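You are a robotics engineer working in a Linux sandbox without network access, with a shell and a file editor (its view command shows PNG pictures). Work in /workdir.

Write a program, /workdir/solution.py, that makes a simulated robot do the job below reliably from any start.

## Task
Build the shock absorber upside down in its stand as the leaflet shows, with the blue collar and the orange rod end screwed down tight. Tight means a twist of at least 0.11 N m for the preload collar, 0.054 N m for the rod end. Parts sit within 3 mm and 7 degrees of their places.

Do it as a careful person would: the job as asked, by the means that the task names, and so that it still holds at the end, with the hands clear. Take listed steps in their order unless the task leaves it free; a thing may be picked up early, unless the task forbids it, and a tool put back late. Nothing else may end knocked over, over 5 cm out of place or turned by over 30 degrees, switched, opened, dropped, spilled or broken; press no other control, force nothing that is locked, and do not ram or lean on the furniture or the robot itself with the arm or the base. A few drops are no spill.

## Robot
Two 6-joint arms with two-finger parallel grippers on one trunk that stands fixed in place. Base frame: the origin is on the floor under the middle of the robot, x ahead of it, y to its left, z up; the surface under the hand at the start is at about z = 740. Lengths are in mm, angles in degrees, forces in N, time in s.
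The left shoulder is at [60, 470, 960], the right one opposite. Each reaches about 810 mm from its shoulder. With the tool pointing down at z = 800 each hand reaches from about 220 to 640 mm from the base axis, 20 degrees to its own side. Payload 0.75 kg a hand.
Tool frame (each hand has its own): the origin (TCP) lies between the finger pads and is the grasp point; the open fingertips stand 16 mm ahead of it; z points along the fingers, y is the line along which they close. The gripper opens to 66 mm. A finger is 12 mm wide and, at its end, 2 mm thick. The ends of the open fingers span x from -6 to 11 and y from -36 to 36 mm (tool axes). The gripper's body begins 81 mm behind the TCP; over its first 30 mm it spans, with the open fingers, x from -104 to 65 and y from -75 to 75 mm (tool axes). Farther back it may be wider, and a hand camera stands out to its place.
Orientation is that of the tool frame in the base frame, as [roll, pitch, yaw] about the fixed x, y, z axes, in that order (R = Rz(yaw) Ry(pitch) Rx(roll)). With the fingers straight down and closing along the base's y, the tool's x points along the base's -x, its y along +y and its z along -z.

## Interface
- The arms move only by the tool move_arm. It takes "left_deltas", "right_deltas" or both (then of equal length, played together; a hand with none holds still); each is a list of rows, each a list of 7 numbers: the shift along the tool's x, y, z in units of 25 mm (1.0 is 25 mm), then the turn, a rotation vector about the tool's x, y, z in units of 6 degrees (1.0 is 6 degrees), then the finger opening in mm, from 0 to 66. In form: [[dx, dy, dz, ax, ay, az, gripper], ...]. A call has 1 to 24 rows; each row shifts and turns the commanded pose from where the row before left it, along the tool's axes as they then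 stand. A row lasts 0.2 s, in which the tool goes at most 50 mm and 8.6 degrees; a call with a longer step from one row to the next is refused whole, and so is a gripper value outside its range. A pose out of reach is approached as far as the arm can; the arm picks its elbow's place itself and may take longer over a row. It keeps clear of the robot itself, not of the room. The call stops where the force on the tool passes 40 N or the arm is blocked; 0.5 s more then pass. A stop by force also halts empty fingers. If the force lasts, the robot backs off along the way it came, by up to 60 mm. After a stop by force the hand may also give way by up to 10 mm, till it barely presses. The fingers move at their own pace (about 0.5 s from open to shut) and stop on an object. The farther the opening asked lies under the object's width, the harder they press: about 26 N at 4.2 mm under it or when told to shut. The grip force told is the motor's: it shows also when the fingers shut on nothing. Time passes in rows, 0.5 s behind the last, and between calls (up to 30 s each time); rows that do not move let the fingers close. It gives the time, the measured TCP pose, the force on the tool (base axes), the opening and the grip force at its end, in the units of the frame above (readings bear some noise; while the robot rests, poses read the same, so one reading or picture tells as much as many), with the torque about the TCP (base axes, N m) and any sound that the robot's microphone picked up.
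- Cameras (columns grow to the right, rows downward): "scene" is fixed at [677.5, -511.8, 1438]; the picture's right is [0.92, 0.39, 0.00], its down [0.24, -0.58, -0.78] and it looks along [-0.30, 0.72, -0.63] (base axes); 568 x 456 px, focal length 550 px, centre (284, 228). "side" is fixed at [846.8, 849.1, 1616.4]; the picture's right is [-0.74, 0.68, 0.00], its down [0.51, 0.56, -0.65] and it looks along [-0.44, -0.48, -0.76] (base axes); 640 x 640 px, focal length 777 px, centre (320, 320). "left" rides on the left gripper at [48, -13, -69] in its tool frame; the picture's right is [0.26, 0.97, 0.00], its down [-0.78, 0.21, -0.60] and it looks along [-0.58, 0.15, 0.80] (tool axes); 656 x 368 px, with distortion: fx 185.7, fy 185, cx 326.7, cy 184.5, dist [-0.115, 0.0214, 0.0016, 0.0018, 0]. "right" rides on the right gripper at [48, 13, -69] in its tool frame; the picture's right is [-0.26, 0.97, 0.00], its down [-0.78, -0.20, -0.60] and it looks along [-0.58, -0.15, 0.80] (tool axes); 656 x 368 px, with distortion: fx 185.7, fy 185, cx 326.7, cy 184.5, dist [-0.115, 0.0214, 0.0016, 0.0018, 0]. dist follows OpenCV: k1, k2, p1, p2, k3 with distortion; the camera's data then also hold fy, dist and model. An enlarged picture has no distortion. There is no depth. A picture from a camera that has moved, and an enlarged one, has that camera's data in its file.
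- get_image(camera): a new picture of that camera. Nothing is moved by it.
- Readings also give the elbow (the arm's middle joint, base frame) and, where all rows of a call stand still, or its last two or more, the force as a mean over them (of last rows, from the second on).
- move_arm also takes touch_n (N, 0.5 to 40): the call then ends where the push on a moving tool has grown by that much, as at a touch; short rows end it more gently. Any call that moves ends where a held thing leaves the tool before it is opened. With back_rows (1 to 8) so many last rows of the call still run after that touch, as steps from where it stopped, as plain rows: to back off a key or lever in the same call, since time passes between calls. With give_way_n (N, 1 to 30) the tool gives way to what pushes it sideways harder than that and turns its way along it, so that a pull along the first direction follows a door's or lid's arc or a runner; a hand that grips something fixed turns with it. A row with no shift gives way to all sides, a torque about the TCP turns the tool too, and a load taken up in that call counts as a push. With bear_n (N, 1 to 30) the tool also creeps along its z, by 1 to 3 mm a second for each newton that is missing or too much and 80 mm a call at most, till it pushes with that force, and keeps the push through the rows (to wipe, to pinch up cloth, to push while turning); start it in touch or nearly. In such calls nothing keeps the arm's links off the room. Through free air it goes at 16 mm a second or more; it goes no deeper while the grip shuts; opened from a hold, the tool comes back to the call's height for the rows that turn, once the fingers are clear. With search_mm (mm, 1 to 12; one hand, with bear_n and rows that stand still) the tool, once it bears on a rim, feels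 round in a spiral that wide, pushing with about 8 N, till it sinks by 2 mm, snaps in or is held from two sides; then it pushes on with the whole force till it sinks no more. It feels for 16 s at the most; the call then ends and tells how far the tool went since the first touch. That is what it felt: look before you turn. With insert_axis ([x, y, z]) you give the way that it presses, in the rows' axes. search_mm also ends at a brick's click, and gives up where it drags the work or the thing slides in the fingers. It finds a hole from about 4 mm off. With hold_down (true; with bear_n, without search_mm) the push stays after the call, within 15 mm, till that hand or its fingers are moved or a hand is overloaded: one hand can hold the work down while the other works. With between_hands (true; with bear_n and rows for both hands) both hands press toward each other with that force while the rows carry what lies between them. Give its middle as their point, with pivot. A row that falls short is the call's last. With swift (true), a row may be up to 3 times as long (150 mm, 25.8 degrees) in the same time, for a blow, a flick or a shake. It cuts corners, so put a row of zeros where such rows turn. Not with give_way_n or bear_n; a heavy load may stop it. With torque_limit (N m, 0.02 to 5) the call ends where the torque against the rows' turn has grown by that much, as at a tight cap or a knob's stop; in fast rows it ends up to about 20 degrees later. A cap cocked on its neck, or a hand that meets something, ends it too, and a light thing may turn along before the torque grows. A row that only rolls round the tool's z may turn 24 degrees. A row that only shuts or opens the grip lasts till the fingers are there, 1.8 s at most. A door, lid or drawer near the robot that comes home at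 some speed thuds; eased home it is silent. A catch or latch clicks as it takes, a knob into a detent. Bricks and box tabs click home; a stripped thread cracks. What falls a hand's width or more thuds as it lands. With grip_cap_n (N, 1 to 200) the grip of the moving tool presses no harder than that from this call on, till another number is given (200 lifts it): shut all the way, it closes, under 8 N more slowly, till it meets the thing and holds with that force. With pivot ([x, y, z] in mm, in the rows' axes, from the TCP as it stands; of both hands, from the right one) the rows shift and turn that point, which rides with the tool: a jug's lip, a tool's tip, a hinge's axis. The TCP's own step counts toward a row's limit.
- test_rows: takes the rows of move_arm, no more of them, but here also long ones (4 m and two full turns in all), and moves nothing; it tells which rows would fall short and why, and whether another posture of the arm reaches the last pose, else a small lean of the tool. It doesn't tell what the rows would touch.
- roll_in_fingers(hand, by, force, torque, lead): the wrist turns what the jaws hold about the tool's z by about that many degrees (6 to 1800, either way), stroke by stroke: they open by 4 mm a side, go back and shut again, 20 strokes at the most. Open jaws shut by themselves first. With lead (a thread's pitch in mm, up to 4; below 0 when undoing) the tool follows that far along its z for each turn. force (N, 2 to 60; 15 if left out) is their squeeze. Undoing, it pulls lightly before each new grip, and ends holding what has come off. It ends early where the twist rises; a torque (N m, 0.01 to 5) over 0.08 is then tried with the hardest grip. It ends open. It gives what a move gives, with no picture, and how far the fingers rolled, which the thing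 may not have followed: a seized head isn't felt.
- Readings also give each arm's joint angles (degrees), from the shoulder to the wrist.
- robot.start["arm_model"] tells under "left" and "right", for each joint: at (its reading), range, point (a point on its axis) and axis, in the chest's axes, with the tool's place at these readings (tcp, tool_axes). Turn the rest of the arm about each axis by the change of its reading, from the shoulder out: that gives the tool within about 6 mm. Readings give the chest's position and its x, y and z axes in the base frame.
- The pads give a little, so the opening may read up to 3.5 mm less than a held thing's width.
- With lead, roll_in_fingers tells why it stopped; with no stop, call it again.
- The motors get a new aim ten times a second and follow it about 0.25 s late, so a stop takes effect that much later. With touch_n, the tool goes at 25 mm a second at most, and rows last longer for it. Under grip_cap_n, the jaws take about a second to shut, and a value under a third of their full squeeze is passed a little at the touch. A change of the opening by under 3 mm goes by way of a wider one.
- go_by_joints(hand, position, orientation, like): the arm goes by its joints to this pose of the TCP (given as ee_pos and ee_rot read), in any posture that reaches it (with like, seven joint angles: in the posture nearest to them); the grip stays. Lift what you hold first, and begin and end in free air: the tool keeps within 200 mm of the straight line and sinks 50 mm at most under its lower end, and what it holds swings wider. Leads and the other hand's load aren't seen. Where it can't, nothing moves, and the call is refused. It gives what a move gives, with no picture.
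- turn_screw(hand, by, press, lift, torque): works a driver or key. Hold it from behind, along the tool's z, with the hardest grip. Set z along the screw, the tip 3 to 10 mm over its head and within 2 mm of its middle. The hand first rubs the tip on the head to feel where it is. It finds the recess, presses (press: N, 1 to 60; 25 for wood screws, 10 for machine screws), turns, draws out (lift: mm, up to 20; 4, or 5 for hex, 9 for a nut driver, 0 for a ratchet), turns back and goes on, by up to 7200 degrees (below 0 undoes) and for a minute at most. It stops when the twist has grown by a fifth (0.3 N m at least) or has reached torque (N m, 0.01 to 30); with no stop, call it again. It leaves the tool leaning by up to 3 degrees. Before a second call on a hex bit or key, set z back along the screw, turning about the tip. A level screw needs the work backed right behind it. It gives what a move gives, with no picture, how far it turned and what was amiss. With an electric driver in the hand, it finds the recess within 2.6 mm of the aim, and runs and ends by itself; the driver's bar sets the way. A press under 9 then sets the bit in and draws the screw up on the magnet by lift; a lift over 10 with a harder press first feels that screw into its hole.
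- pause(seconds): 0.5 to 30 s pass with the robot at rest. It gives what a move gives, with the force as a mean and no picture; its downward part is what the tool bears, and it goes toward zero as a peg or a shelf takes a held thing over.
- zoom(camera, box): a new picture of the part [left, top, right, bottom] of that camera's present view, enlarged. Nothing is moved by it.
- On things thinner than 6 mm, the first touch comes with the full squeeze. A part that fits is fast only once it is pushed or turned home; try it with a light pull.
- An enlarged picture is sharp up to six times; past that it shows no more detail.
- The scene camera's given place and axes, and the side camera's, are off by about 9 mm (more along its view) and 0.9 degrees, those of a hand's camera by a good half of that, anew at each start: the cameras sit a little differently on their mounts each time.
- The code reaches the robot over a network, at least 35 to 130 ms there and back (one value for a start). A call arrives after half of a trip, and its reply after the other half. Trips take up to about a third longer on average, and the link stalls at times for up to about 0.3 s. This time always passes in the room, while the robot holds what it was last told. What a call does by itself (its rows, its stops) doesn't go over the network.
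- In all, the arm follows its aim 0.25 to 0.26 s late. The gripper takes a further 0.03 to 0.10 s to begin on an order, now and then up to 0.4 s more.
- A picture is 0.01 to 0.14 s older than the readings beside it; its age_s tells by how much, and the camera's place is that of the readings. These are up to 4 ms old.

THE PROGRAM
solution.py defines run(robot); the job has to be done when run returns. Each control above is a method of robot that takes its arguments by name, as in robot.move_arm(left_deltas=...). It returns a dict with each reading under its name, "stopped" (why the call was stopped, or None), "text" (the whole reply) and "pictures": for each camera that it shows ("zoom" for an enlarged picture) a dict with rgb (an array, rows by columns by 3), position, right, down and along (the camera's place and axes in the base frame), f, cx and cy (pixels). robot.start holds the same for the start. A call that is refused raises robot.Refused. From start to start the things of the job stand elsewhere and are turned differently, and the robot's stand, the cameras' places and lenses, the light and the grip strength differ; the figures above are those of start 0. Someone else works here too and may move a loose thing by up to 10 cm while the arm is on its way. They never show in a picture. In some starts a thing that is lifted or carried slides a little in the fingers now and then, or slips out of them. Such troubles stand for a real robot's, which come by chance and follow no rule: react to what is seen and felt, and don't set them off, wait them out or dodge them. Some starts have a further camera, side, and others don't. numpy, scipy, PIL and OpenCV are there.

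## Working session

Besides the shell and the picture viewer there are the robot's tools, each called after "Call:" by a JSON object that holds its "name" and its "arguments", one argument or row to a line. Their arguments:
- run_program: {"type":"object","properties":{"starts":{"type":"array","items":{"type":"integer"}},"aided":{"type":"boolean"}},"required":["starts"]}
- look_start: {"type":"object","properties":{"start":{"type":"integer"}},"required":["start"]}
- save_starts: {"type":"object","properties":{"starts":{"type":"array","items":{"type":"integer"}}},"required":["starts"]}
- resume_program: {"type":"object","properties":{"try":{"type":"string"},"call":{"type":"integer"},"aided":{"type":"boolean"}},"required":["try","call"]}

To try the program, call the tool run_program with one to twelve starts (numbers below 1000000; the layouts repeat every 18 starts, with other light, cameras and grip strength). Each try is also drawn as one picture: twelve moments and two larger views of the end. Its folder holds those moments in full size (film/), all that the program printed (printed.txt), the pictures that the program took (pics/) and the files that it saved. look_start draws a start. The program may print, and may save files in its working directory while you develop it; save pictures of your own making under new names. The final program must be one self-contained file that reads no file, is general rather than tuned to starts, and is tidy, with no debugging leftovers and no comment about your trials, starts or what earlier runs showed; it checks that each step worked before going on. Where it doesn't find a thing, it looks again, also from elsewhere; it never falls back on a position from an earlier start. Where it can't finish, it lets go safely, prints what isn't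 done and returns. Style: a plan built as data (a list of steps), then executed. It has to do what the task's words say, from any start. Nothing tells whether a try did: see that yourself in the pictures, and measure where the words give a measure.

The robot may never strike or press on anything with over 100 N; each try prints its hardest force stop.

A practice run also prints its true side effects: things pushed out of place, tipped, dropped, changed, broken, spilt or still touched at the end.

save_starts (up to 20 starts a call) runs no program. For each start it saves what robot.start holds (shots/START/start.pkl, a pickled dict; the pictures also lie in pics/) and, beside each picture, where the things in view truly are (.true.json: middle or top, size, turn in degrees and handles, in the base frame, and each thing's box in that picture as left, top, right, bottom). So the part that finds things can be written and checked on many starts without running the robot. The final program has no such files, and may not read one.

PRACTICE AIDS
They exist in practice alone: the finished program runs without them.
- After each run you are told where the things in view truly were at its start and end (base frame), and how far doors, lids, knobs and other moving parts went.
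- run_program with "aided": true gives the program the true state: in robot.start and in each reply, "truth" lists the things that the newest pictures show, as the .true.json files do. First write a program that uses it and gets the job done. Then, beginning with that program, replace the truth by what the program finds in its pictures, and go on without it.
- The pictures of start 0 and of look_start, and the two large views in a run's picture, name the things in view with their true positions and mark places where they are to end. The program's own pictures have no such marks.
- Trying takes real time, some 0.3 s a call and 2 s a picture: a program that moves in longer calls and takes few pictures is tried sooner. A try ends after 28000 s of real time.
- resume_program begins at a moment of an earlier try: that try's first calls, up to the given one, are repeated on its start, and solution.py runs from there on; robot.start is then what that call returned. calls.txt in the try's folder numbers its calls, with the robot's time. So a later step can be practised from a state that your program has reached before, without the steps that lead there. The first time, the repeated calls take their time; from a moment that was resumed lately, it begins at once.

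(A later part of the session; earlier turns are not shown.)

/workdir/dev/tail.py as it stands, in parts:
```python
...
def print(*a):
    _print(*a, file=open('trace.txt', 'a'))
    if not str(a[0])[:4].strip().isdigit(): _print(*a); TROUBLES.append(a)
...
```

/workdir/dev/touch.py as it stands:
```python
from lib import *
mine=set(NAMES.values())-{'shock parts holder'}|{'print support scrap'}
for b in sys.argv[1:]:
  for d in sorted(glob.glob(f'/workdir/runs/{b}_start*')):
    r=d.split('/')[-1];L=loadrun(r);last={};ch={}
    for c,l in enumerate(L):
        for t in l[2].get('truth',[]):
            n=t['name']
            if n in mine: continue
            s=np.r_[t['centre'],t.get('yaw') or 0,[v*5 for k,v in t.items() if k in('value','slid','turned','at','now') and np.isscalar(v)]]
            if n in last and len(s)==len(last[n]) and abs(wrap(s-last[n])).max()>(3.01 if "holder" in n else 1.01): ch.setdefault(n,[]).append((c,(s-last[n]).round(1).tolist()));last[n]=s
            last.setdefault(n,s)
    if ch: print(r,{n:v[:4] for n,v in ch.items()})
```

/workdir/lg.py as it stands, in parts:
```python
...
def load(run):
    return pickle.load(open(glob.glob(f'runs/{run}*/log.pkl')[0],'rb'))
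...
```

Call:
{"name": "run_program", "arguments": {
  "starts": [150,159,156,155,152,170,173,181,175,169,171,176],
  "aided": true
}}

```text
start 150: the program ran to its end; ended at 1367 s after 976 calls; force stops 0; side effects: none; picture: runs/034_start150/film.png
truly, at the start (base frame, mm): shock stand middle [393.0, 208.0, 755.0], turned -80.0 degrees; shock body middle [451.0, 72.0, 804.0], turned -97.0 degrees; bump stop middle [375.0, 115.0, 751.0], turned -138.0 degrees; coil spring middle [506.0, 15.0, 772.0], turned -143.0 degrees; spring seat middle [478.0, 239.0, 746.0], turned -177.0 degrees; preload collar middle [308.0, 38.0, 744.0], turned 108.0 degrees; rod end middle [511.0, -25.0, 753.0], turned 23.0 degrees; truck body shell middle [400.0, -733.0, 892.0], turned -90.0 degrees; model truck middle [400.0, -709.0, 834.0], turned -90.0 degrees; battery pack middle [378.0, -740.0, 834.0], turned -90.0 degrees; left front truck wheel middle [304.0, -556.0, 793.0], turned to 0.0 degrees (shut 0.0, open 360.0); leaflet middle [404.0, 542.0, 873.0], turned -95.0 degrees; temperature dial middle [462.0, -402.0, 816.0], turned to 0.0 degrees (shut 0.0, open 240.0); left rear truck wheel middle [304.0, -881.0, 793.0], turned to 0.0 degrees (shut 0.0, open 360.0); sandpaper sheet middle [383.0, -396.0, 741.0], its own corners [[406.0, -344.0, 740.0], [327.0, -386.0, 740.0], [360.0, -448.0, 740.0], [439.0, -406.0, 740.0]], 100% lying open; long nose pliers middle [326.0, -817.0, 744.0], turned -90.0 degrees
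truly, at the end (base frame, mm): shock stand middle [401.0, 203.0, 755.0], turned -89.0 degrees; shock body middle [401.0, 203.0, 813.0], turned -93.0 degrees; bump stop middle [375.0, 115.0, 751.0], turned -138.0 degrees; coil spring middle [506.0, 15.0, 772.0], turned -143.0 degrees; spring seat middle [478.0, 239.0, 746.0], turned -177.0 degrees; preload collar middle [401.0, 203.0, 785.0], turned -50.0 degrees; rod end middle [511.0, -25.0, 753.0], turned 23.0 degrees; temperature dial middle [462.0, -402.0, 816.0], turned to 0.0 degrees (shut 0.0, open 240.0); leaflet middle [404.0, 542.0, 873.0], turned -95.0 degrees; left front truck wheel middle [304.0, -556.0, 793.0], turned to 0.0 degrees (shut 0.0, open 360.0); sandpaper sheet middle [383.0, -396.0, 741.0], its own corners [[406.0, -344.0, 740.0], [327.0, -386.0, 740.0], [360.0, -448.0, 740.0], [439.0, -406.0, 740.0]], 100% lying open; soldering station middle [567.0, -399.0, 794.0], turned -90.0 degrees; model truck middle [400.0, -709.0, 834.0], turned -90.0 degrees; iron cord middle [534.0, -275.0, 748.0]; truck body shell middle [400.0, -733.0, 892.0], turned -90.0 degrees
truly, parts that move: left front truck wheel turns from 0 (shut) to 360 (open) degrees: 0 at the start, 0 to 0 on the way, 0 at the end; temperature dial turns from 0 (shut) to 240 (open) degrees: 0 at the start, 0 to 0 on the way, 0 at the end; left rear truck wheel turns from 0 (shut) to 360 (open) degrees: 0 at the start, 0 to 0 on the way, 0 at the end; soldering station switch turns from -12 (shut) to 12 (open) degrees: -12 at the start, -12 to -12 on the way, -12 at the end; throttle lever slides from -22 (shut) to 22 (open) mm: -0 at the start, -0 to -0 on the way, -0 at the end; transmitter power switch turns from -12 (shut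) to 12 (open) degrees: -12 at the start, -12 to -12 on the way, -12 at the end; steering wheel turns from -35 (shut) to 35 (open) degrees: -0 at the start, -0 to -0 on the way, -0 at the end; left tow shackle turns from 0 (shut) to 100 (open) degrees: 0 at the start, 0 to 0 on the way, 0 at the end
screw the preload collar tight: the preload collar turns without getting tight
Not done: screw the preload collar tight; put the bump stop on; put the coil spring on; put the spring seat on; put the rod end on; screw the rod end tight; look the finished shock over; take the hands clear

start 159: the program ran to its end; ended at 895 s after 624 calls; force stops 0; side effects: none; picture: runs/034_start159/film.png
truly, at the start (base frame, mm): shock stand middle [413.0, 109.0, 755.0], turned 108.0 degrees; shock body middle [477.0, -79.0, 804.0], turned -87.0 degrees; bump stop middle [318.0, -102.0, 745.0], turned -12.0 degrees; coil spring middle [519.0, 1.0, 772.0], turned 133.0 degrees; spring seat middle [343.0, -189.0, 746.0], turned 42.0 degrees; preload collar middle [302.0, -8.0, 744.0], turned 153.0 degrees; rod end middle [370.0, -2.0, 753.0], turned -114.0 degrees; shock parts holder middle [448.0, -131.0, 751.0], turned -87.0 degrees; throttle lever middle [590.0, -171.0, 796.0], slid to -0.0 (shut -22.0, open 22.0); steering wheel middle [596.0, -255.0, 789.0], turned to -0.0 degrees (shut -35.0, open 35.0); spare hood middle [611.0, 100.0, 744.0], turned -77.0 degrees; transmitter battery middle [613.0, -205.0, 786.0], turned -86.0 degrees; radio transmitter middle [607.0, -214.0, 788.0], turned -86.0 degrees; spare tailgate middle [593.0, 264.0, 745.0], turned -101.0 degrees; lamp board jig middle [585.0, -60.0, 749.0], turned -90.0 degrees
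truly, at the end (base frame, mm): shock stand middle [423.0, 104.0, 755.0], turned 101.0 degrees; shock body middle [422.0, 104.0, 813.0], turned -82.0 degrees; bump stop middle [318.0, -102.0, 745.0], turned -12.0 degrees; coil spring middle [519.0, 1.0, 772.0], turned 133.0 degrees; spring seat middle [343.0, -189.0, 746.0], turned 42.0 degrees; preload collar middle [422.0, 104.0, 785.0], turned -33.0 degrees; rod end middle [370.0, -2.0, 753.0], turned -114.0 degrees; leaflet middle [386.0, 517.0, 873.0], turned -92.0 degrees; left tow shackle middle [372.0, -610.0, 827.0], turned to 0.0 degrees (shut 0.0, open 100.0); temperature dial middle [462.0, -552.0, 816.0], turned to 0.0 degrees (shut 0.0, open 240.0); right tow shackle middle [428.0, -610.0, 827.0], turned to 0.0 degrees (shut 0.0, open 100.0); soldering station switch middle [444.0, -504.0, 762.0], turned to -12.0 degrees (shut -12.0, open 12.0); sandpaper sheet middle [383.0, -546.0, 741.0], its own corners [[406.0, -494.0, 740.0], [327.0, -536.0, 740.0], [360.0, -598.0, 740.0], [439.0, -556.0, 740.0]], 100% lying open; soldering station middle [567.0, -550.0, 794.0], turned -90.0 degrees; tie rod middle [388.0, -673.0, 806.0], slid to 0.0 (shut -8.0, open 8.0); iron cord middle [534.0, -425.0, 748.0]
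truly, parts that move: throttle lever slides from -22 (shut) to 22 (open) mm: -0 at the start, -0 to -0 on the way, -0 at the end; steering wheel turns from -35 (shut) to 35 (open) degrees: -0 at the start, -0 to -0 on the way, -0 at the end; temperature dial turns from 0 (shut) to 240 (open) degrees: 0 at the start, 0 to 0 on the way, 0 at the end; left tow shackle turns from 0 (shut) to 100 (open) degrees: 0 at the start, 0 to 0 on the way, 0 at the end; soldering station switch turns from -12 (shut) to 12 (open) degrees: -12 at the start, -12 to -12 on the way, -12 at the end; right tow shackle turns from 0 (shut) to 100 (open) degrees: 0 at the start, 0 to 0 on the way, 0 at the end; tie rod slides from -8 (shut) to 8 (open) mm: 0 at the start, 0 to 0 on the way, 0 at the end; transmitter power switch turns from -12 (shut) to 12 (open) degrees: -12 at the start, -12 to -12 on the way, -12 at the end
Not done: screw the preload collar tight; put the bump stop on; put the coil spring on; put the spring seat on; put the rod end on; screw the rod end tight; look the finished shock over; take the hands clear

start 156: the program ran to its end; ended at 1595 s after 1167 calls; force stops 0; side effects: none; picture: runs/034_start156/film.png
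truly, at the start (base frame, mm): shock stand middle [455.0, 183.0, 755.0], turned -172.0 degrees; shock body middle [478.0, 29.0, 804.0], turned -91.0 degrees; bump stop middle [333.0, 49.0, 745.0], turned -152.0 degrees; coil spring middle [314.0, -24.0, 772.0], turned -140.0 degrees; spring seat middle [389.0, -69.0, 752.0], turned -27.0 degrees; preload collar middle [362.0, 112.0, 744.0], turned -65.0 degrees; rod end middle [508.0, 90.0, 753.0], turned 162.0 degrees; leaflet middle [392.0, 552.0, 873.0], turned -88.0 degrees; shock parts holder middle [446.0, -20.0, 751.0], turned -91.0 degrees; spare tailgate middle [593.0, 364.0, 745.0], turned -101.0 degrees; throttle lever middle [590.0, -71.0, 796.0], slid to -0.0 (shut -22.0, open 22.0); transmitter power switch middle [578.0, -108.0, 780.0], turned to -12.0 degrees (shut -12.0, open 12.0); roof hatch middle [593.0, 513.0, 744.0], turned -73.0 degrees; steering wheel middle [596.0, -155.0, 789.0], turned to -0.0 degrees (shut -35.0, open 35.0); transmitter battery middle [613.0, -105.0, 786.0], turned -86.0 degrees; spare hood middle [611.0, 200.0, 744.0], turned -77.0 degrees
truly, at the end (base frame, mm): shock stand middle [461.0, 180.0, 755.0], turned -179.0 degrees; shock body middle [461.0, 180.0, 813.0], turned 178.0 degrees; bump stop middle [333.0, 49.0, 745.0], turned -152.0 degrees; coil spring middle [314.0, -24.0, 772.0], turned -140.0 degrees; spring seat middle [390.0, -69.0, 752.0], turned -27.0 degrees; preload collar middle [461.0, 180.0, 785.0], turned -52.0 degrees; rod end middle [508.0, 90.0, 753.0], turned 162.0 degrees; left tow shackle middle [372.0, -510.0, 827.0], turned to 0.0 degrees (shut 0.0, open 100.0); right tow shackle middle [428.0, -510.0, 827.0], turned to 0.0 degrees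 (shut 0.0, open 100.0); temperature dial middle [462.0, -452.0, 816.0], turned to 0.0 degrees (shut 0.0, open 240.0); leaflet middle [399.0, 576.0, 873.0], turned -87.0 degrees; tie rod middle [388.0, -573.0, 806.0], slid to 0.0 (shut -8.0, open 8.0); sandpaper sheet middle [383.0, -446.0, 741.0], its own corners [[406.0, -394.0, 740.0], [327.0, -436.0, 740.0], [360.0, -498.0, 740.0], [439.0, -456.0, 740.0]], 100% lying open; left steering knuckle middle [330.0, -603.0, 795.0], turned to 0.0 degrees (shut -14.0, open 14.0); left front truck wheel middle [304.0, -606.0, 793.0], turned to 0.0 degrees (shut 0.0, open 360.0); soldering station middle [567.0, -450.0, 794.0], turned -90.0 degrees
truly, parts that move: throttle lever slides from -22 (shut) to 22 (open) mm: -0 at the start, -0 to -0 on the way, -0 at the end; transmitter power switch turns from -12 (shut) to 12 (open) degrees: -12 at the start, -12 to -12 on the way, -12 at the end; steering wheel turns from -35 (shut) to 35 (open) degrees: -0 at the start, -0 to -0 on the way, -0 at the end; temperature dial turns from 0 (shut) to 240 (open) degrees: 0 at the start, 0 to 0 on the way, 0 at the end; left tow shackle turns from 0 (shut) to 100 (open) degrees: 0 at the start, 0 to 0 on the way, 0 at the end; right tow shackle turns from 0 (shut) to 100 (open) degrees: 0 at the start, 0 to 0 on the way, 0 at the end; tie rod slides from -8 (shut) to 8 (open) mm: 0 at the start, 0 to 0 on the way, 0 at the end; left steering knuckle turns from -14 (shut) to 14 (open) degrees: 0 at the start, 0 to 0 on the way, 0 at the end
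screw the preload collar tight: the preload collar turns without getting tight
Not done: screw the preload collar tight; put the bump stop on; put the coil spring on; put the spring seat on; put the rod end on; screw the rod end tight; look the finished shock over; take the hands clear

start 155: the program ran to its end; ended at 1292 s after 782 calls; force stops 0; side effects: none; picture: runs/034_start155/film.png
truly, at the start (base frame, mm): shock stand middle [363.0, 130.0, 755.0], turned -123.0 degrees; shock body middle [483.0, -77.0, 804.0], turned -94.0 degrees; bump stop middle [453.0, 190.0, 745.0], turned -49.0 degrees; coil spring middle [491.0, 0.0, 752.0], turned 175.0 degrees; spring seat middle [315.0, -82.0, 746.0], turned 4.0 degrees; preload collar middle [501.0, -205.0, 750.0], turned 99.0 degrees; rod end middle [444.0, -109.0, 759.0], turned 90.0 degrees; leaflet middle [407.0, 448.0, 873.0], turned -96.0 degrees; shock parts holder middle [448.0, -125.0, 751.0], turned -94.0 degrees; throttle lever middle [590.0, -171.0, 796.0], slid to -0.0 (shut -22.0, open 22.0); spare tailgate middle [593.0, 264.0, 745.0], turned -101.0 degrees; transmitter power switch middle [578.0, -208.0, 780.0], turned to -12.0 degrees (shut -12.0, open 12.0); lamp board jig middle [585.0, -60.0, 749.0], turned -90.0 degrees; transmitter battery middle [613.0, -205.0, 786.0], turned -86.0 degrees
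truly, at the end (base frame, mm): shock stand middle [364.0, 131.0, 755.0], turned -130.0 degrees; shock body middle [364.0, 131.0, 813.0], turned -133.0 degrees; bump stop middle [364.0, 131.0, 832.0], turned -10.0 degrees; coil spring middle [365.0, 131.0, 821.0], turned 176.0 degrees; spring seat middle [364.0, 131.0, 855.0], turned 58.0 degrees; preload collar middle [364.0, 131.0, 785.0], turned 44.0 degrees; rod end middle [364.0, 131.0, 875.0], turned 168.0 degrees; leaflet middle [407.0, 448.0, 873.0], turned -96.0 degrees; temperature dial middle [462.0, -552.0, 816.0], turned to 0.0 degrees (shut 0.0, open 240.0); soldering station switch middle [444.0, -504.0, 762.0], turned to -12.0 degrees (shut -12.0, open 12.0); sandpaper sheet middle [383.0, -546.0, 741.0], its own corners [[406.0, -494.0, 740.0], [327.0, -536.0, 740.0], [360.0, -598.0, 740.0], [439.0, -556.0, 740.0]], 100% lying open; soldering station middle [567.0, -550.0, 794.0], turned -90.0 degrees; iron cord middle [534.0, -425.0, 748.0]; left front truck wheel middle [304.0, -706.0, 793.0], turned to 0.0 degrees (shut 0.0, open 360.0)
truly, parts that move: throttle lever slides from -22 (shut) to 22 (open) mm: -0 at the start, -0 to -0 on the way, -0 at the end; transmitter power switch turns from -12 (shut) to 12 (open) degrees: -12 at the start, -12 to -12 on the way, -12 at the end; steering wheel turns from -35 (shut) to 35 (open) degrees: -0 at the start, -0 to -0 on the way, -0 at the end; temperature dial turns from 0 (shut) to 240 (open) degrees: 0 at the start, 0 to 0 on the way, 0 at the end; soldering station switch turns from -12 (shut) to 12 (open) degrees: -12 at the start, -12 to -12 on the way, -12 at the end; left front truck wheel turns from 0 (shut) to 360 (open) degrees: 0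 at the start, 0 to 0 on the way, 0 at the end
put the bump stop on: the bump stop is not where it was
The shock absorber is built.

start 152: the program ran to its end; ended at 1198 s after 753 calls; force stops 0; side effects: none; picture: runs/034_start152/film.png
truly, at the start (base frame, mm): shock stand middle [436.0, 225.0, 755.0], turned -62.0 degrees; shock body middle [471.0, -16.0, 804.0], turned -90.0 degrees; bump stop middle [452.0, 33.0, 746.0], turned -2.0 degrees; coil spring middle [502.0, 88.0, 772.0], turned 104.0 degrees; spring seat middle [323.0, -188.0, 746.0], turned -121.0 degrees; preload collar middle [468.0, -276.0, 744.0], turned -143.0 degrees; rod end middle [360.0, -82.0, 753.0], turned -108.0 degrees; spare tailgate middle [593.0, 314.0, 745.0], turned -101.0 degrees; spare hood middle [611.0, 150.0, 744.0], turned -77.0 degrees; shock parts holder middle [439.0, -66.0, 751.0], turned -90.0 degrees; throttle lever middle [590.0, -121.0, 796.0], slid to -0.0 (shut -22.0, open 22.0); transmitter power switch middle [578.0, -158.0, 780.0], turned to -12.0 degrees (shut -12.0, open 12.0); roof hatch middle [593.0, 463.0, 744.0], turned -73.0 degrees; sponge middle [720.0, 240.0, 756.0]; leaflet middle [408.0, 565.0, 873.0], turned -93.0 degrees; steering wheel middle [596.0, -205.0, 789.0], turned to -0.0 degrees (shut -35.0, open 35.0)
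truly, at the end (base frame, mm): shock stand middle [438.0, 225.0, 755.0], turned -70.0 degrees; shock body middle [438.0, 225.0, 813.0], turned -73.0 degrees; bump stop middle [438.0, 225.0, 832.0], turned 6.0 degrees; coil spring middle [438.0, 225.0, 821.0], turned 131.0 degrees; spring seat middle [438.0, 225.0, 855.0], turned -79.0 degrees; preload collar middle [438.0, 225.0, 785.0], turned 170.0 degrees; rod end middle [438.0, 225.0, 875.0], turned -176.0 degrees; left tow shackle middle [372.0, -560.0, 827.0], turned to 0.0 degrees (shut 0.0, open 100.0); right tow shackle middle [428.0, -560.0, 827.0], turned to 0.0 degrees (shut 0.0, open 100.0); temperature dial middle [462.0, -502.0, 816.0], turned to 0.0 degrees (shut 0.0, open 240.0); leaflet middle [408.0, 565.0, 873.0], turned -93.0 degrees; sandpaper sheet middle [383.0, -496.0, 741.0], its own corners [[406.0, -444.0, 740.0], [327.0, -486.0, 740.0], [360.0, -548.0, 740.0], [439.0, -506.0, 740.0]], 100% lying open; tie rod middle [388.0, -623.0, 806.0], slid to 0.0 (shut -8.0, open 8.0); soldering station middle [567.0, -500.0, 794.0], turned -90.0 degrees; left steering knuckle middle [330.0, -653.0, 795.0], turned to 0.0 degrees (shut -14.0, open 14.0); left front truck wheel middle [304.0, -656.0, 793.0], turned to 0.0 degrees (shut 0.0, open 360.0)
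truly, parts that move: throttle lever slides from -22 (shut) to 22 (open) mm: -0 at the start, -0 to -0 on the way, -0 at the end; transmitter power switch turns from -12 (shut) to 12 (open) degrees: -12 at the start, -12 to -12 on the way, -12 at the end; steering wheel turns from -35 (shut) to 35 (open) degrees: -0 at the start, -0 to -0 on the way, -0 at the end; temperature dial turns from 0 (shut) to 240 (open) degrees: 0 at the start, 0 to 0 on the way, 0 at the end; left tow shackle turns from 0 (shut) to 100 (open) degrees: 0 at the start, 0 to 0 on the way, 0 at the end; right tow shackle turns from 0 (shut) to 100 (open) degrees: 0 at the start, 0 to 0 on the way, 0 at the end; tie rod slides from -8 (shut) to 8 (open) mm: 0 at the start, 0 to 0 on the way, 0 at the end; left steering knuckle turns from -14 (shut) to 14 (open) degrees: 0 at the start, 0 to 0 on the way, 0 at the end
The shock absorber is built.

start 170: the program ran to its end; ended at 1342 s after 810 calls; force stops 0; side effects: none; picture: runs/034_start170/film.png
truly, at the start (base frame, mm): shock stand middle [436.0, 225.0, 755.0], turned -62.0 degrees; shock body middle [471.0, -16.0, 804.0], turned -90.0 degrees; bump stop middle [452.0, 33.0, 746.0], turned -2.0 degrees; coil spring middle [502.0, 88.0, 772.0], turned 104.0 degrees; spring seat middle [323.0, -188.0, 746.0], turned -121.0 degrees; preload collar middle [468.0, -276.0, 744.0], turned -143.0 degrees; rod end middle [360.0, -82.0, 753.0], turned -108.0 degrees; shock parts holder middle [439.0, -66.0, 751.0], turned -90.0 degrees; throttle lever middle [590.0, -121.0, 796.0], slid to -0.0 (shut -22.0, open 22.0); transmitter power switch middle [578.0, -158.0, 780.0], turned to -12.0 degrees (shut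 -12.0, open 12.0); steering wheel middle [596.0, -205.0, 789.0], turned to -0.0 degrees (shut -35.0, open 35.0); transmitter battery middle [613.0, -155.0, 786.0], turned -86.0 degrees; radio transmitter middle [607.0, -164.0, 788.0], turned -86.0 degrees; lamp board jig middle [585.0, -10.0, 749.0], turned -90.0 degrees; spare tailgate middle [593.0, 314.0, 745.0], turned -101.0 degrees; leaflet middle [408.0, 565.0, 873.0], turned -93.0 degrees
truly, at the end (base frame, mm): shock stand middle [435.0, 225.0, 755.0], turned -66.0 degrees; shock body middle [435.0, 225.0, 813.0], turned -69.0 degrees; bump stop middle [435.0, 226.0, 832.0], turned 20.0 degrees; coil spring middle [435.0, 225.0, 821.0], turned 121.0 degrees; spring seat middle [435.0, 225.0, 855.0], turned -116.0 degrees; preload collar middle [435.0, 225.0, 785.0], turned -146.0 degrees; rod end middle [435.0, 225.0, 875.0], turned 7.0 degrees; left tow shackle middle [372.0, -560.0, 827.0], turned to 0.0 degrees (shut 0.0, open 100.0); right tow shackle middle [428.0, -560.0, 827.0], turned to 0.0 degrees (shut 0.0, open 100.0); temperature dial middle [462.0, -502.0, 816.0], turned to 0.0 degrees (shut 0.0, open 240.0); leaflet middle [408.0, 565.0, 873.0], turned -93.0 degrees; soldering station switch middle [444.0, -454.0, 762.0], turned to -12.0 degrees (shut -12.0, open 12.0); sandpaper sheet middle [383.0, -496.0, 741.0], its own corners [[406.0, -444.0, 740.0], [327.0, -486.0, 740.0], [360.0, -548.0, 740.0], [439.0, -506.0, 740.0]], 100% lying open; tie rod middle [388.0, -623.0, 806.0], slid to 0.0 (shut -8.0, open 8.0); soldering station middle [567.0, -500.0, 794.0], turned -90.0 degrees; left steering knuckle middle [330.0, -653.0, 795.0], turned to 0.0 degrees (shut -14.0, open 14.0)
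truly, parts that move: throttle lever slides from -22 (shut) to 22 (open) mm: -0 at the start, -0 to -0 on the way, -0 at the end; transmitter power switch turns from -12 (shut) to 12 (open) degrees: -12 at the start, -12 to -12 on the way, -12 at the end; steering wheel turns from -35 (shut) to 35 (open) degrees: -0 at the start, -0 to -0 on the way, -0 at the end; temperature dial turns from 0 (shut) to 240 (open) degrees: 0 at the start, 0 to 0 on the way, 0 at the end; left tow shackle turns from 0 (shut) to 100 (open) degrees: 0 at the start, 0 to 0 on the way, 0 at the end; soldering station switch turns from -12 (shut) to 12 (open) degrees: -12 at the start, -12 to -12 on the way, -12 at the end; right tow shackle turns from 0 (shut) to 100 (open) degrees: 0 at the start, 0 to 0 on the way, 0 at the end; tie rod slides from -8 (shut) to 8 (open) mm: 0 at the start, 0 to 0 on the way, 0 at the end
The shock absorber is built.

start 173: the program ran to its end; ended at 1165 s after 712 calls; force stops 0; side effects: none; picture: runs/034_start173/film.png
truly, at the start (base frame, mm): shock stand middle [363.0, 130.0, 755.0], turned -123.0 degrees; shock body middle [483.0, -77.0, 804.0], turned -94.0 degrees; bump stop middle [453.0, 190.0, 745.0], turned -49.0 degrees; coil spring middle [491.0, 0.0, 752.0], turned 175.0 degrees; spring seat middle [315.0, -82.0, 746.0], turned 4.0 degrees; preload collar middle [501.0, -205.0, 750.0], turned 99.0 degrees; rod end middle [444.0, -109.0, 759.0], turned 90.0 degrees; shock parts holder middle [448.0, -125.0, 751.0], turned -94.0 degrees; leaflet middle [407.0, 448.0, 873.0], turned -96.0 degrees; throttle lever middle [590.0, -171.0, 796.0], slid to -0.0 (shut -22.0, open 22.0); transmitter power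 switch middle [578.0, -208.0, 780.0], turned to -12.0 degrees (shut -12.0, open 12.0); lamp board jig middle [585.0, -60.0, 749.0], turned -90.0 degrees; spare tailgate middle [593.0, 264.0, 745.0], turned -101.0 degrees; transmitter battery middle [613.0, -205.0, 786.0], turned -86.0 degrees; steering wheel middle [596.0, -255.0, 789.0], turned to -0.0 degrees (shut -35.0, open 35.0); radio transmitter middle [607.0, -214.0, 788.0], turned -86.0 degrees
truly, at the end (base frame, mm): shock stand middle [365.0, 130.0, 755.0], turned -129.0 degrees; shock body middle [365.0, 130.0, 813.0], turned -132.0 degrees; bump stop middle [365.0, 130.0, 832.0], turned -56.0 degrees; coil spring middle [366.0, 130.0, 821.0], turned 160.0 degrees; spring seat middle [366.0, 130.0, 855.0], turned 74.0 degrees; preload collar middle [365.0, 130.0, 785.0], turned 44.0 degrees; rod end middle [365.0, 130.0, 875.0], turned -10.0 degrees; leaflet middle [407.0, 448.0, 873.0], turned -96.0 degrees; left tow shackle middle [372.0, -610.0, 827.0], turned to 0.0 degrees (shut 0.0, open 100.0); temperature dial middle [462.0, -552.0, 816.0], turned to 0.0 degrees (shut 0.0, open 240.0); right tow shackle middle [428.0, -610.0, 827.0], turned to 0.0 degrees (shut 0.0, open 100.0); sandpaper sheet middle [383.0, -546.0, 741.0], its own corners [[406.0, -494.0, 740.0], [327.0, -536.0, 740.0], [360.0, -598.0, 740.0], [439.0, -556.0, 740.0]], 100% lying open; soldering station middle [567.0, -550.0, 794.0], turned -90.0 degrees; tie rod middle [388.0, -673.0, 806.0], slid to 0.0 (shut -8.0, open 8.0); iron cord middle [534.0, -425.0, 748.0]; left steering knuckle middle [330.0, -703.0, 795.0], turned to 0.0 degrees (shut -14.0, open 14.0)
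truly, parts that move: throttle lever slides from -22 (shut) to 22 (open) mm: -0 at the start, -0 to -0 on the way, -0 at the end; transmitter power switch turns from -12 (shut) to 12 (open) degrees: -12 at the start, -12 to -12 on the way, -12 at the end; steering wheel turns from -35 (shut) to 35 (open) degrees: -0 at the start, -0 to -0 on the way, -0 at the end; temperature dial turns from 0 (shut) to 240 (open) degrees: 0 at the start, 0 to 0 on the way, 0 at the end; left tow shackle turns from 0 (shut) to 100 (open) degrees: 0 at the start, 0 to 0 on the way, 0 at the end; right tow shackle turns from 0 (shut) to 100 (open) degrees: 0 at the start, 0 to 0 on the way, 0 at the end; tie rod slides from -8 (shut) to 8 (open) mm: 0 at the start, 0 to 0 on the way, 0 at the end; left steering knuckle turns from -14 (shut) to 14 (open) degrees: 0 at the start, 0 to 0 on the way, 0 at the end
The shock absorber is built.

start 181: the program ran to its end; ended at 1176 s after 765 calls; force stops 0; side effects: none; picture: runs/034_start181/film.png
truly, at the start (base frame, mm): shock stand middle [459.0, 65.0, 755.0], turned 167.0 degrees; shock body middle [491.0, -60.0, 804.0], turned -93.0 degrees; bump stop middle [413.0, 170.0, 745.0], turned -108.0 degrees; coil spring middle [371.0, -17.0, 753.0], turned -98.0 degrees; spring seat middle [342.0, -277.0, 746.0], turned 93.0 degrees; preload collar middle [326.0, 4.0, 744.0], turned 166.0 degrees; rod end middle [430.0, -110.0, 759.0], turned -109.0 degrees; shock parts holder middle [456.0, -108.0, 751.0], turned -93.0 degrees; throttle lever middle [590.0, -171.0, 796.0], slid to -0.0 (shut -22.0, open 22.0); transmitter power switch middle [578.0, -208.0, 780.0], turned to -12.0 degrees (shut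 -12.0, open 12.0); steering wheel middle [596.0, -255.0, 789.0], turned to -0.0 degrees (shut -35.0, open 35.0); transmitter battery middle [613.0, -205.0, 786.0], turned -86.0 degrees; radio transmitter middle [607.0, -214.0, 788.0], turned -86.0 degrees; lamp board jig middle [585.0, -60.0, 749.0], turned -90.0 degrees; soldering iron middle [652.0, -365.0, 788.0], turned -90.0 degrees; iron cord middle [534.0, -425.0, 748.0]
truly, at the end (base frame, mm): shock stand middle [460.0, 65.0, 755.0], turned 162.0 degrees; shock body middle [460.0, 65.0, 813.0], turned -20.0 degrees; bump stop middle [460.0, 65.0, 832.0], turned 140.0 degrees; coil spring middle [460.0, 65.0, 821.0], turned 169.0 degrees; spring seat middle [460.0, 66.0, 855.0], turned 111.0 degrees; preload collar middle [460.0, 65.0, 785.0], turned 170.0 degrees; rod end middle [460.0, 65.0, 875.0], turned 55.0 degrees; leaflet middle [421.0, 516.0, 873.0], turned -89.0 degrees; temperature dial middle [462.0, -552.0, 816.0], turned to 0.0 degrees (shut 0.0, open 240.0); soldering station switch middle [444.0, -504.0, 762.0], turned to -12.0 degrees (shut -12.0, open 12.0); sandpaper sheet middle [383.0, -546.0, 741.0], its own corners [[406.0, -494.0, 740.0], [327.0, -536.0, 740.0], [360.0, -598.0, 740.0], [439.0, -556.0, 740.0]], 100% lying open; soldering station middle [567.0, -550.0, 794.0], turned -90.0 degrees; tie rod middle [388.0, -673.0, 806.0], slid to 0.0 (shut -8.0, open 8.0); iron cord middle [534.0, -425.0, 748.0]; left front truck wheel middle [304.0, -706.0, 793.0], turned to 0.0 degrees (shut 0.0, open 360.0); steering wheel middle [596.0, -255.0, 789.0], turned to -0.0 degrees (shut -35.0, open 35.0)
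truly, parts that move: throttle lever slides from -22 (shut) to 22 (open) mm: -0 at the start, -0 to -0 on the way, -0 at the end; transmitter power switch turns from -12 (shut) to 12 (open) degrees: -12 at the start, -12 to -12 on the way, -12 at the end; steering wheel turns from -35 (shut) to 35 (open) degrees: -0 at the start, -0 to -0 on the way, -0 at the end; temperature dial turns from 0 (shut) to 240 (open) degrees: 0 at the start, 0 to 0 on the way, 0 at the end; left tow shackle turns from 0 (shut) to 100 (open) degrees: 0 at the start, 0 to 0 on the way, 0 at the end; right tow shackle turns from 0 (shut) to 100 (open) degrees: 0 at the start, 0 to 0 on the way, 0 at the end; soldering station switch turns from -12 (shut) to 12 (open) degrees: -12 at the start, -12 to -12 on the way, -12 at the end; tie rod slides from -8 (shut) to 8 (open) mm: 0 at the start, 0 to 0 on the way, 0 at the end
The shock absorber is built.

start 175: the program ran to its end; ended at 1223 s after 800 calls; force stops 0; side effects: none; picture: runs/034_start175/film.png
truly, at the start (base frame, mm): shock stand middle [465.0, 11.0, 755.0], turned 103.0 degrees; shock body middle [473.0, -102.0, 804.0], turned -90.0 degrees; bump stop middle [449.0, -313.0, 745.0], turned 44.0 degrees; coil spring middle [378.0, 60.0, 772.0], turned -139.0 degrees; spring seat middle [500.0, -318.0, 746.0], turned -4.0 degrees; preload collar middle [322.0, -131.0, 744.0], turned -127.0 degrees; rod end middle [331.0, 1.0, 753.0], turned 168.0 degrees; shock parts holder middle [440.0, -152.0, 751.0], turned -90.0 degrees; throttle lever middle [590.0, -221.0, 796.0], slid to -0.0 (shut -22.0, open 22.0); transmitter power switch middle [578.0, -258.0, 780.0], turned to -12.0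 degrees (shut -12.0, open 12.0); steering wheel middle [596.0, -305.0, 789.0], turned to -0.0 degrees (shut -35.0, open 35.0); transmitter battery middle [613.0, -255.0, 786.0], turned -86.0 degrees; radio transmitter middle [607.0, -264.0, 788.0], turned -86.0 degrees; lamp board jig middle [585.0, -110.0, 749.0], turned -90.0 degrees; soldering iron middle [652.0, -415.0, 788.0], turned -90.0 degrees; spare hood middle [611.0, 50.0, 744.0], turned -77.0 degrees
truly, at the end (base frame, mm): shock stand middle [450.0, 35.0, 755.0], turned 98.0 degrees; shock body middle [450.0, 35.0, 813.0], turned -85.0 degrees; bump stop middle [450.0, 35.0, 832.0], turned -163.0 degrees; coil spring middle [450.0, 35.0, 821.0], turned -161.0 degrees; spring seat middle [450.0, 35.0, 855.0], turned -138.0 degrees; preload collar middle [450.0, 35.0, 785.0], turned -100.0 degrees; rod end middle [450.0, 35.0, 875.0], turned -174.0 degrees; leaflet middle [400.0, 423.0, 873.0], turned -86.0 degrees; temperature dial middle [462.0, -602.0, 816.0], turned to 0.0 degrees (shut 0.0, open 240.0); left tow shackle middle [372.0, -660.0, 827.0], turned to 0.0 degrees (shut 0.0, open 100.0); soldering station switch middle [444.0, -554.0, 762.0], turned to -12.0 degrees (shut -12.0, open 12.0); right tow shackle middle [428.0, -660.0, 827.0], turned to 0.0 degrees (shut 0.0, open 100.0); soldering station middle [567.0, -600.0, 794.0], turned -90.0 degrees; sandpaper sheet middle [383.0, -596.0, 741.0], its own corners [[406.0, -544.0, 740.0], [327.0, -586.0, 740.0], [360.0, -648.0, 740.0], [439.0, -606.0, 740.0]], 100% lying open; iron cord middle [534.0, -475.0, 748.0]; steering wheel middle [596.0, -305.0, 789.0], turned to -0.0 degrees (shut -35.0, open 35.0)
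truly, parts that move: throttle lever slides from -22 (shut) to 22 (open) mm: -0 at the start, -0 to -0 on the way, -0 at the end; transmitter power switch turns from -12 (shut) to 12 (open) degrees: -12 at the start, -12 to -12 on the way, -12 at the end; steering wheel turns from -35 (shut) to 35 (open) degrees: -0 at the start, -0 to -0 on the way, -0 at the end; temperature dial turns from 0 (shut) to 240 (open) degrees: 0 at the start, 0 to 0 on the way, 0 at the end; soldering station switch turns from -12 (shut) to 12 (open) degrees: -12 at the start, -12 to -12 on the way, -12 at the end; right tow shackle turns from 0 (shut) to 100 (open) degrees: 0 at the start, 0 to 0 on the way, 0 at the end; left tow shackle turns from 0 (shut) to 100 (open) degrees: 0 at the start, 0 to 0 on the way, 0 at the end
The shock absorber is built.

start 169: the program ran to its end; ended at 1220 s after 569 calls; force stops 0; side effects: none; picture: runs/034_start169/film.png
truly, at the start (base frame, mm): shock stand middle [467.0, 225.0, 755.0], turned 9.0 degrees; shock body middle [462.0, 42.0, 804.0], turned -90.0 degrees; bump stop middle [502.0, -26.0, 745.0], turned 53.0 degrees; coil spring middle [324.0, 85.0, 772.0], turned 108.0 degrees; spring seat middle [380.0, -72.0, 752.0], turned 132.0 degrees; preload collar middle [438.0, 129.0, 744.0], turned 80.0 degrees; rod end middle [329.0, -8.0, 753.0], turned -117.0 degrees; shock parts holder middle [430.0, -8.0, 751.0], turned -90.0 degrees; spare hood middle [611.0, 200.0, 744.0], turned -77.0 degrees; throttle lever middle [590.0, -71.0, 796.0], slid to -0.0 (shut -22.0, open 22.0); transmitter power switch middle [578.0, -108.0, 780.0], turned to -12.0 degrees (shut -12.0, open 12.0); spare tailgate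 middle [593.0, 364.0, 745.0], turned -101.0 degrees; steering wheel middle [596.0, -155.0, 789.0], turned to -0.0 degrees (shut -35.0, open 35.0); transmitter battery middle [613.0, -105.0, 786.0], turned -86.0 degrees; radio transmitter middle [607.0, -114.0, 788.0], turned -86.0 degrees; lamp board jig middle [585.0, 40.0, 749.0], turned -90.0 degrees
truly, at the end (base frame, mm): shock stand middle [467.0, 226.0, 755.0], turned 4.0 degrees; shock body middle [467.0, 226.0, 813.0], turned 3.0 degrees; bump stop middle [467.0, 225.0, 832.0], turned -147.0 degrees; coil spring middle [466.0, 226.0, 821.0], turned 139.0 degrees; spring seat middle [378.0, -70.0, 752.0], turned 133.0 degrees; preload collar middle [467.0, 226.0, 785.0], turned 100.0 degrees; rod end middle [329.0, -8.0, 753.0], turned -117.0 degrees; temperature dial middle [462.0, -452.0, 816.0], turned to 0.0 degrees (shut 0.0, open 240.0); leaflet middle [414.0, 582.0, 873.0], turned -93.0 degrees; sandpaper sheet middle [383.0, -446.0, 741.0], its own corners [[406.0, -394.0, 740.0], [327.0, -436.0, 740.0], [360.0, -498.0, 740.0], [439.0, -456.0, 740.0]], 100% lying open; left front truck wheel middle [304.0, -606.0, 793.0], turned to 0.0 degrees (shut 0.0, open 360.0); soldering station middle [567.0, -450.0, 794.0], turned -90.0 degrees; right front truck wheel middle [496.0, -606.0, 793.0], turned to 0.0 degrees (shut 0.0, open 360.0); iron cord middle [534.0, -325.0, 748.0]
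truly, parts that move: throttle lever slides from -22 (shut) to 22 (open) mm: -0 at the start, -0 to -0 on the way, -0 at the end; transmitter power switch turns from -12 (shut) to 12 (open) degrees: -12 at the start, -12 to -12 on the way, -12 at the end; steering wheel turns from -35 (shut) to 35 (open) degrees: -0 at the start, -0 to -0 on the way, -0 at the end; temperature dial turns from 0 (shut) to 240 (open) degrees: 0 at the start, 0 to 0 on the way, 0 at the end; left tow shackle turns from 0 (shut) to 100 (open) degrees: 0 at the start, 0 to 0 on the way, 0 at the end; right tow shackle turns from 0 (shut) to 100 (open) degrees: 0 at the start, 0 to 0 on the way, 0 at the end; left front truck wheel turns from 0 (shut) to 360 (open) degrees: 0 at the start, 0 to 0 on the way, 0 at the end; right front truck wheel turns from 0 (shut) to 360 (open) degrees: 0 at the start, 0 to 0 on the way, 0 at the end
put the spring seat on: the spring seat has moved
put the spring seat on: the spring seat has moved
put the spring seat on: the spring seat is not where it was
put the spring seat on: the spring seat has moved
put the spring seat on: the spring seat is not where it was
put the spring seat on: the spring seat has moved
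Not done: put the spring seat on; put the rod end on; screw the rod end tight; look the finished shock over; take the hands clear

start 171: the program ran to its end; ended at 943 s after 493 calls; force stops 0; side effects: none; picture: runs/034_start171/film.png
truly, at the start (base frame, mm): shock stand middle [502.0, 119.0, 755.0], turned 50.0 degrees; shock body middle [533.0, 1.0, 804.0], turned -93.0 degrees; bump stop middle [444.0, -51.0, 751.0], turned -149.0 degrees; coil spring middle [367.0, -3.0, 772.0], turned 68.0 degrees; spring seat middle [547.0, -181.0, 746.0], turned 172.0 degrees; preload collar middle [478.0, -154.0, 744.0], turned 76.0 degrees; rod end middle [517.0, -80.0, 759.0], turned -102.0 degrees; shock parts holder middle [499.0, -48.0, 751.0], turned -93.0 degrees; transmitter power switch middle [628.0, -158.0, 780.0], turned to -12.0 degrees (shut -12.0, open 12.0); throttle lever middle [640.0, -121.0, 796.0], slid to -0.0 (shut -22.0, open 22.0); steering wheel middle [646.0, -205.0, 789.0], turned to -0.0 degrees (shut -35.0, open 35.0); spare hood middle [661.0, 151.0, 744.0], turned -77.0 degrees; leaflet middle [449.0, 505.0, 873.0], turned -96.0 degrees; transmitter battery middle [663.0, -155.0, 786.0], turned -86.0 degrees; spare tailgate middle [643.0, 314.0, 745.0], turned -101.0 degrees; radio transmitter middle [657.0, -164.0, 788.0], turned -86.0 degrees
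truly, at the end (base frame, mm): shock stand middle [503.0, 119.0, 755.0], turned 47.0 degrees; shock body middle [503.0, 119.0, 813.0], turned -134.0 degrees; bump stop middle [503.0, 119.0, 832.0], turned -131.0 degrees; coil spring middle [502.0, 119.0, 821.0], turned 85.0 degrees; spring seat middle [547.0, -181.0, 746.0], turned 172.0 degrees; preload collar middle [503.0, 119.0, 785.0], turned -104.0 degrees; rod end middle [517.0, -81.0, 759.0], turned -103.0 degrees; leaflet middle [449.0, 505.0, 873.0], turned -96.0 degrees; temperature dial middle [512.0, -502.0, 816.0], turned to 0.0 degrees (shut 0.0, open 240.0); soldering station switch middle [494.0, -454.0, 762.0], turned to -12.0 degrees (shut -12.0, open 12.0); sandpaper sheet middle [433.0, -496.0, 741.0], its own corners [[456.0, -444.0, 740.0], [377.0, -486.0, 740.0], [410.0, -548.0, 740.0], [489.0, -506.0, 740.0]], 100% lying open; left front truck wheel middle [354.0, -656.0, 793.0], turned to 0.0 degrees (shut 0.0, open 360.0); soldering station middle [617.0, -499.0, 794.0], turned -90.0 degrees; iron cord middle [584.0, -375.0, 748.0]
truly, parts that move: transmitter power switch turns from -12 (shut) to 12 (open) degrees: -12 at the start, -12 to -12 on the way, -12 at the end; throttle lever slides from -22 (shut) to 22 (open) mm: -0 at the start, -0 to -0 on the way, -0 at the end; steering wheel turns from -35 (shut) to 35 (open) degrees: -0 at the start, -0 to -0 on the way, -0 at the end; soldering station switch turns from -12 (shut) to 12 (open) degrees: -12 at the start, -12 to -12 on the way, -12 at the end; temperature dial turns from 0 (shut) to 240 (open) degrees: 0 at the start, 0 to 0 on the way, 0 at the end; left tow shackle turns from 0 (shut) to 100 (open) degrees: 0 at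 the start, 0 to 0 on the way, 0 at the end; right tow shackle turns from 0 (shut) to 100 (open) degrees: 0 at the start, 0 to 0 on the way, 0 at the end; left front truck wheel turns from 0 (shut) to 360 (open) degrees: 0 at the start, 0 to 0 on the way, 0 at the end
put the spring seat on: the spring seat has moved
put the spring seat on: the spring seat has moved
put the spring seat on: the spring seat has moved
put the spring seat on: the spring seat has moved
put the spring seat on: the spring seat has moved
put the spring seat on: the spring seat has moved
Not done: put the spring seat on; put the rod end on; screw the rod end tight; look the finished shock over; take the hands clear

start 176: the program ran to its end; ended at 1838 s after 1045 calls; force stops 0; side effects: none; picture: runs/034_start176/film.png
truly, at the start (base frame, mm): shock stand middle [341.0, 84.0, 755.0], turned -82.0 degrees; shock body middle [403.0, -114.0, 804.0], turned -94.0 degrees; bump stop middle [263.0, 14.0, 745.0], turned 31.0 degrees; coil spring middle [412.0, -330.0, 772.0], turned -99.0 degrees; spring seat middle [350.0, -57.0, 746.0], turned -142.0 degrees; preload collar middle [251.0, -195.0, 744.0], turned -1.0 degrees; rod end middle [450.0, -20.0, 753.0], turned 143.0 degrees; leaflet middle [366.0, 366.0, 873.0], turned -91.0 degrees; spare tailgate middle [543.0, 214.0, 745.0], turned -101.0 degrees; shock parts holder middle [367.0, -162.0, 751.0], turned -94.0 degrees; roof hatch middle [543.0, 363.0, 744.0], turned -73.0 degrees; spare hood middle [561.0, 50.0, 744.0], turned -77.0 degrees; throttle lever middle [540.0, -221.0, 796.0], slid to -0.0 (shut -22.0, open 22.0); transmitter power switch middle [528.0, -258.0, 780.0], turned to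 -12.0 degrees (shut -12.0, open 12.0); lamp board jig middle [535.0, -110.0, 749.0], turned -90.0 degrees; transmitter battery middle [563.0, -255.0, 786.0], turned -86.0 degrees
truly, at the end (base frame, mm): shock stand middle [338.0, 46.0, 755.0], turned -84.0 degrees; shock body middle [338.0, 46.0, 813.0], turned -87.0 degrees; bump stop middle [338.0, 46.0, 832.0], turned -87.0 degrees; coil spring middle [338.0, 47.0, 821.0], turned -56.0 degrees; spring seat middle [338.0, 46.0, 855.0], turned -164.0 degrees; preload collar middle [338.0, 46.0, 785.0], turned -30.0 degrees; rod end middle [338.0, 46.0, 875.0], turned -10.0 degrees; leaflet middle [366.0, 366.0, 873.0], turned -91.0 degrees; temperature dial middle [412.0, -602.0, 816.0], turned to 0.0 degrees (shut 0.0, open 240.0); left tow shackle middle [322.0, -660.0, 827.0], turned to 0.0 degrees (shut 0.0, open 100.0); soldering station switch middle [394.0, -554.0, 762.0], turned to -12.0 degrees (shut -12.0, open 12.0); soldering station middle [517.0, -600.0, 794.0], turned -90.0 degrees; steering wheel middle [546.0, -305.0, 789.0], turned to -0.0 degrees (shut -35.0, open 35.0); iron cord middle [484.0, -475.0, 748.0]; sandpaper sheet middle [333.0, -596.0, 741.0], its own corners [[356.0, -544.0, 740.0], [277.0, -586.0, 740.0], [310.0, -648.0, 740.0], [389.0, -606.0, 740.0]], 100% lying open; transmitter power switch middle [528.0, -258.0, 780.0], turned to -12.0 degrees (shut -12.0, open 12.0)
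truly, parts that move: throttle lever slides from -22 (shut) to 22 (open) mm: -0 at the start, -0 to -0 on the way, -0 at the end; transmitter power switch turns from -12 (shut) to 12 (open) degrees: -12 at the start, -12 to -12 on the way, -12 at the end; steering wheel turns from -35 (shut) to 35 (open) degrees: -0 at the start, -0 to -0 on the way, -0 at the end; temperature dial turns from 0 (shut) to 240 (open) degrees: 0 at the start, 0 to 0 on the way, 0 at the end; soldering station switch turns from -12 (shut) to 12 (open) degrees: -12 at the start, -12 to -12 on the way, -12 at the end; left tow shackle turns from 0 (shut) to 100 (open) degrees: 0 at the start, 0 to 0 on the way, 0 at the end; right tow shackle turns from 0 (shut) to 100 (open) degrees: 0 at the start, 0 to 0 on the way, 0 at the end
put the shock body into the stand: the shock body has slipped from the fingers
put the shock body into the stand: no hand can get at the shock body
The shock absorber is built.
```

```bash
cd /workdir/dev; export OMP_NUM_THREADS=1 OPENBLAS_NUM_THREADS=1
python sum.py 034 | cut -c1-170 | sed -E 's/\[.offsets.*//; s/\[. \[.*//' | grep -v "short by"; python sum.py 034 | grep "short by" | awk '{printf "%s ", $5}'; echo; python touch.py 034 | cut -c1-300; python - <<'E'
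import pickle,glob
for d in sorted(glob.glob('/workdir/runs/034_*')):
    L=pickle.load(open(d+'/log.pkl','rb'));T={}
    for l in L:
        for t in l[2].get('truth',[]): T[t['name']]=t
    print(d[-3:],[T[n]['tilt'] for n in ('shock body','preload collar','bump stop','coil spring','spring seat','rod end')],end='; ')
E
```

```text
== 150 L6 real 2677 grip 34 0.] 
    130    !! FAKE FLIP
    745 TROUBLE screw the preload collar tight: the preload collar turns without getting tight
    974 TROUBLE Not done: screw the preload collar tight; put the bump stop on; put the coil spring on; put the spri
    MOVED preload collar 137 [308.0, 38.0, 744.0] -> 138 [306.0, -33.0, 744.0] 0
    MOVED preload collar 784 [291.0, 136.0, 756.0] -> 785 [275.0, 136.0, 756.0] 90
== 152 L8 real 2223 grip 34 0.] 
== 155 L11 real 2245 grip 32 0.] 
    325 TROUBLE put the bump stop on: the bump stop is not where it was
    MOVED bump stop 322 [453.0, 190.0, 745.0] -> 323 [458.0, 128.0, 747.0] 16
== 156 L12 real 2980 grip 27 0.] 
    121    !! FAKE FLIP
    928 TROUBLE screw the preload collar tight: the preload collar turns without getting tight
   1164 TROUBLE Not done: screw the preload collar tight; put the bump stop on; put the coil spring on; put the spri
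== 159 L15 real 1906 grip 34 0.] 
    144    !! FAKE FLIP
    621 TROUBLE Not done: screw the preload collar tight; put the bump stop on; put the coil spring on; put the spri
    MOVED preload collar 172 [310.0, 122.0, 756.0] -> 173 [281.0, 122.0, 756.0] 90
== 169 L7 real 2051 grip 34 0.] 
    397    !! FAKE FLIP
    411 TROUBLE put the spring seat on: the spring seat has moved
    422 TROUBLE put the spring seat on: the spring seat has moved
    447 TROUBLE put the spring seat on: the spring seat is not where it was
    495 TROUBLE put the spring seat on: the spring seat has moved
    517 TROUBLE put the spring seat on: the spring seat is not where it was
    565 TROUBLE put the spring seat on: the spring seat has moved
    566 TROUBLE Not done: put the spring seat on; put the rod end on; screw the rod end tight; look the finished sho
== 170 L8 real 2309 grip 29 0.] 
== 171 L9 real 1688 grip 34 0.] 
    396    !! FAKE FLIP
    415 TROUBLE put the spring seat on: the spring seat has moved
    426 TROUBLE put the spring seat on: the spring seat has moved
    444 TROUBLE put the spring seat on: the spring seat has moved
    462 TROUBLE put the spring seat on: the spring seat has moved
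    475 TROUBLE put the spring seat on: the spring seat has moved
    489 TROUBLE put the spring seat on: the spring seat has moved
    490 TROUBLE Not done: put the spring seat on; put the rod end on; screw the rod end tight; look the finished sho
    MOVED bump stop 288 [445.0, -52.0, 751.0] -> 289 [497.0, -5.0, 752.0] 2
== 173 L11 real 2119 grip 34 0.] 
== 175 L13 real 2176 grip 31 ] 
== 176 L14 real 3038 grip 28 ] 
    124 TROUBLE put the shock body into the stand: the shock body has slipped from the fingers
    166 TROUBLE put the shock body into the stand: no hand can get at the shock body
    MOVED shock body 123 [360.0, -21.0, 876.0] -> 124 [374.0, -105.0, 756.0] 90
== 181 L1 real 2131 grip 34 0.] 
0.0 -1.0 1.0 -1.0 -2.0 -1.0 18.0 0.0 0.0 -1.0 -1.0 0.0 -1.0 3.0 0.0 0.0 -1.0 1.0 -1.0 
034_start156 {'leaflet': [(239, [7.0, 24.0, 0.0, 1.0])]}
150 [0, 0, 0, 0, 0, 0]; 152 [0, 0, 180, 0, 0, 0]; 155 [0, 0, 0, 0, 0, 0]; 156 [0, 0, 0, 0, 0, 0]; 159 [0, 180, 0, 0, 0, 0]; 169 [0, 0, 0, 0, 0, 0]; 170 [0, 0, 0, 0, 0, 0]; 171 [0, 0, 0, 0, 0, 0]; 173 [0, 0, 0, 0, 0, 0]; 175 [0, 0, 0, 0, 0, 0]; 176 [0, 0, 0, 0, 0, 0]; 181 [0, 0, 0, 0, 0, 0]; 
```

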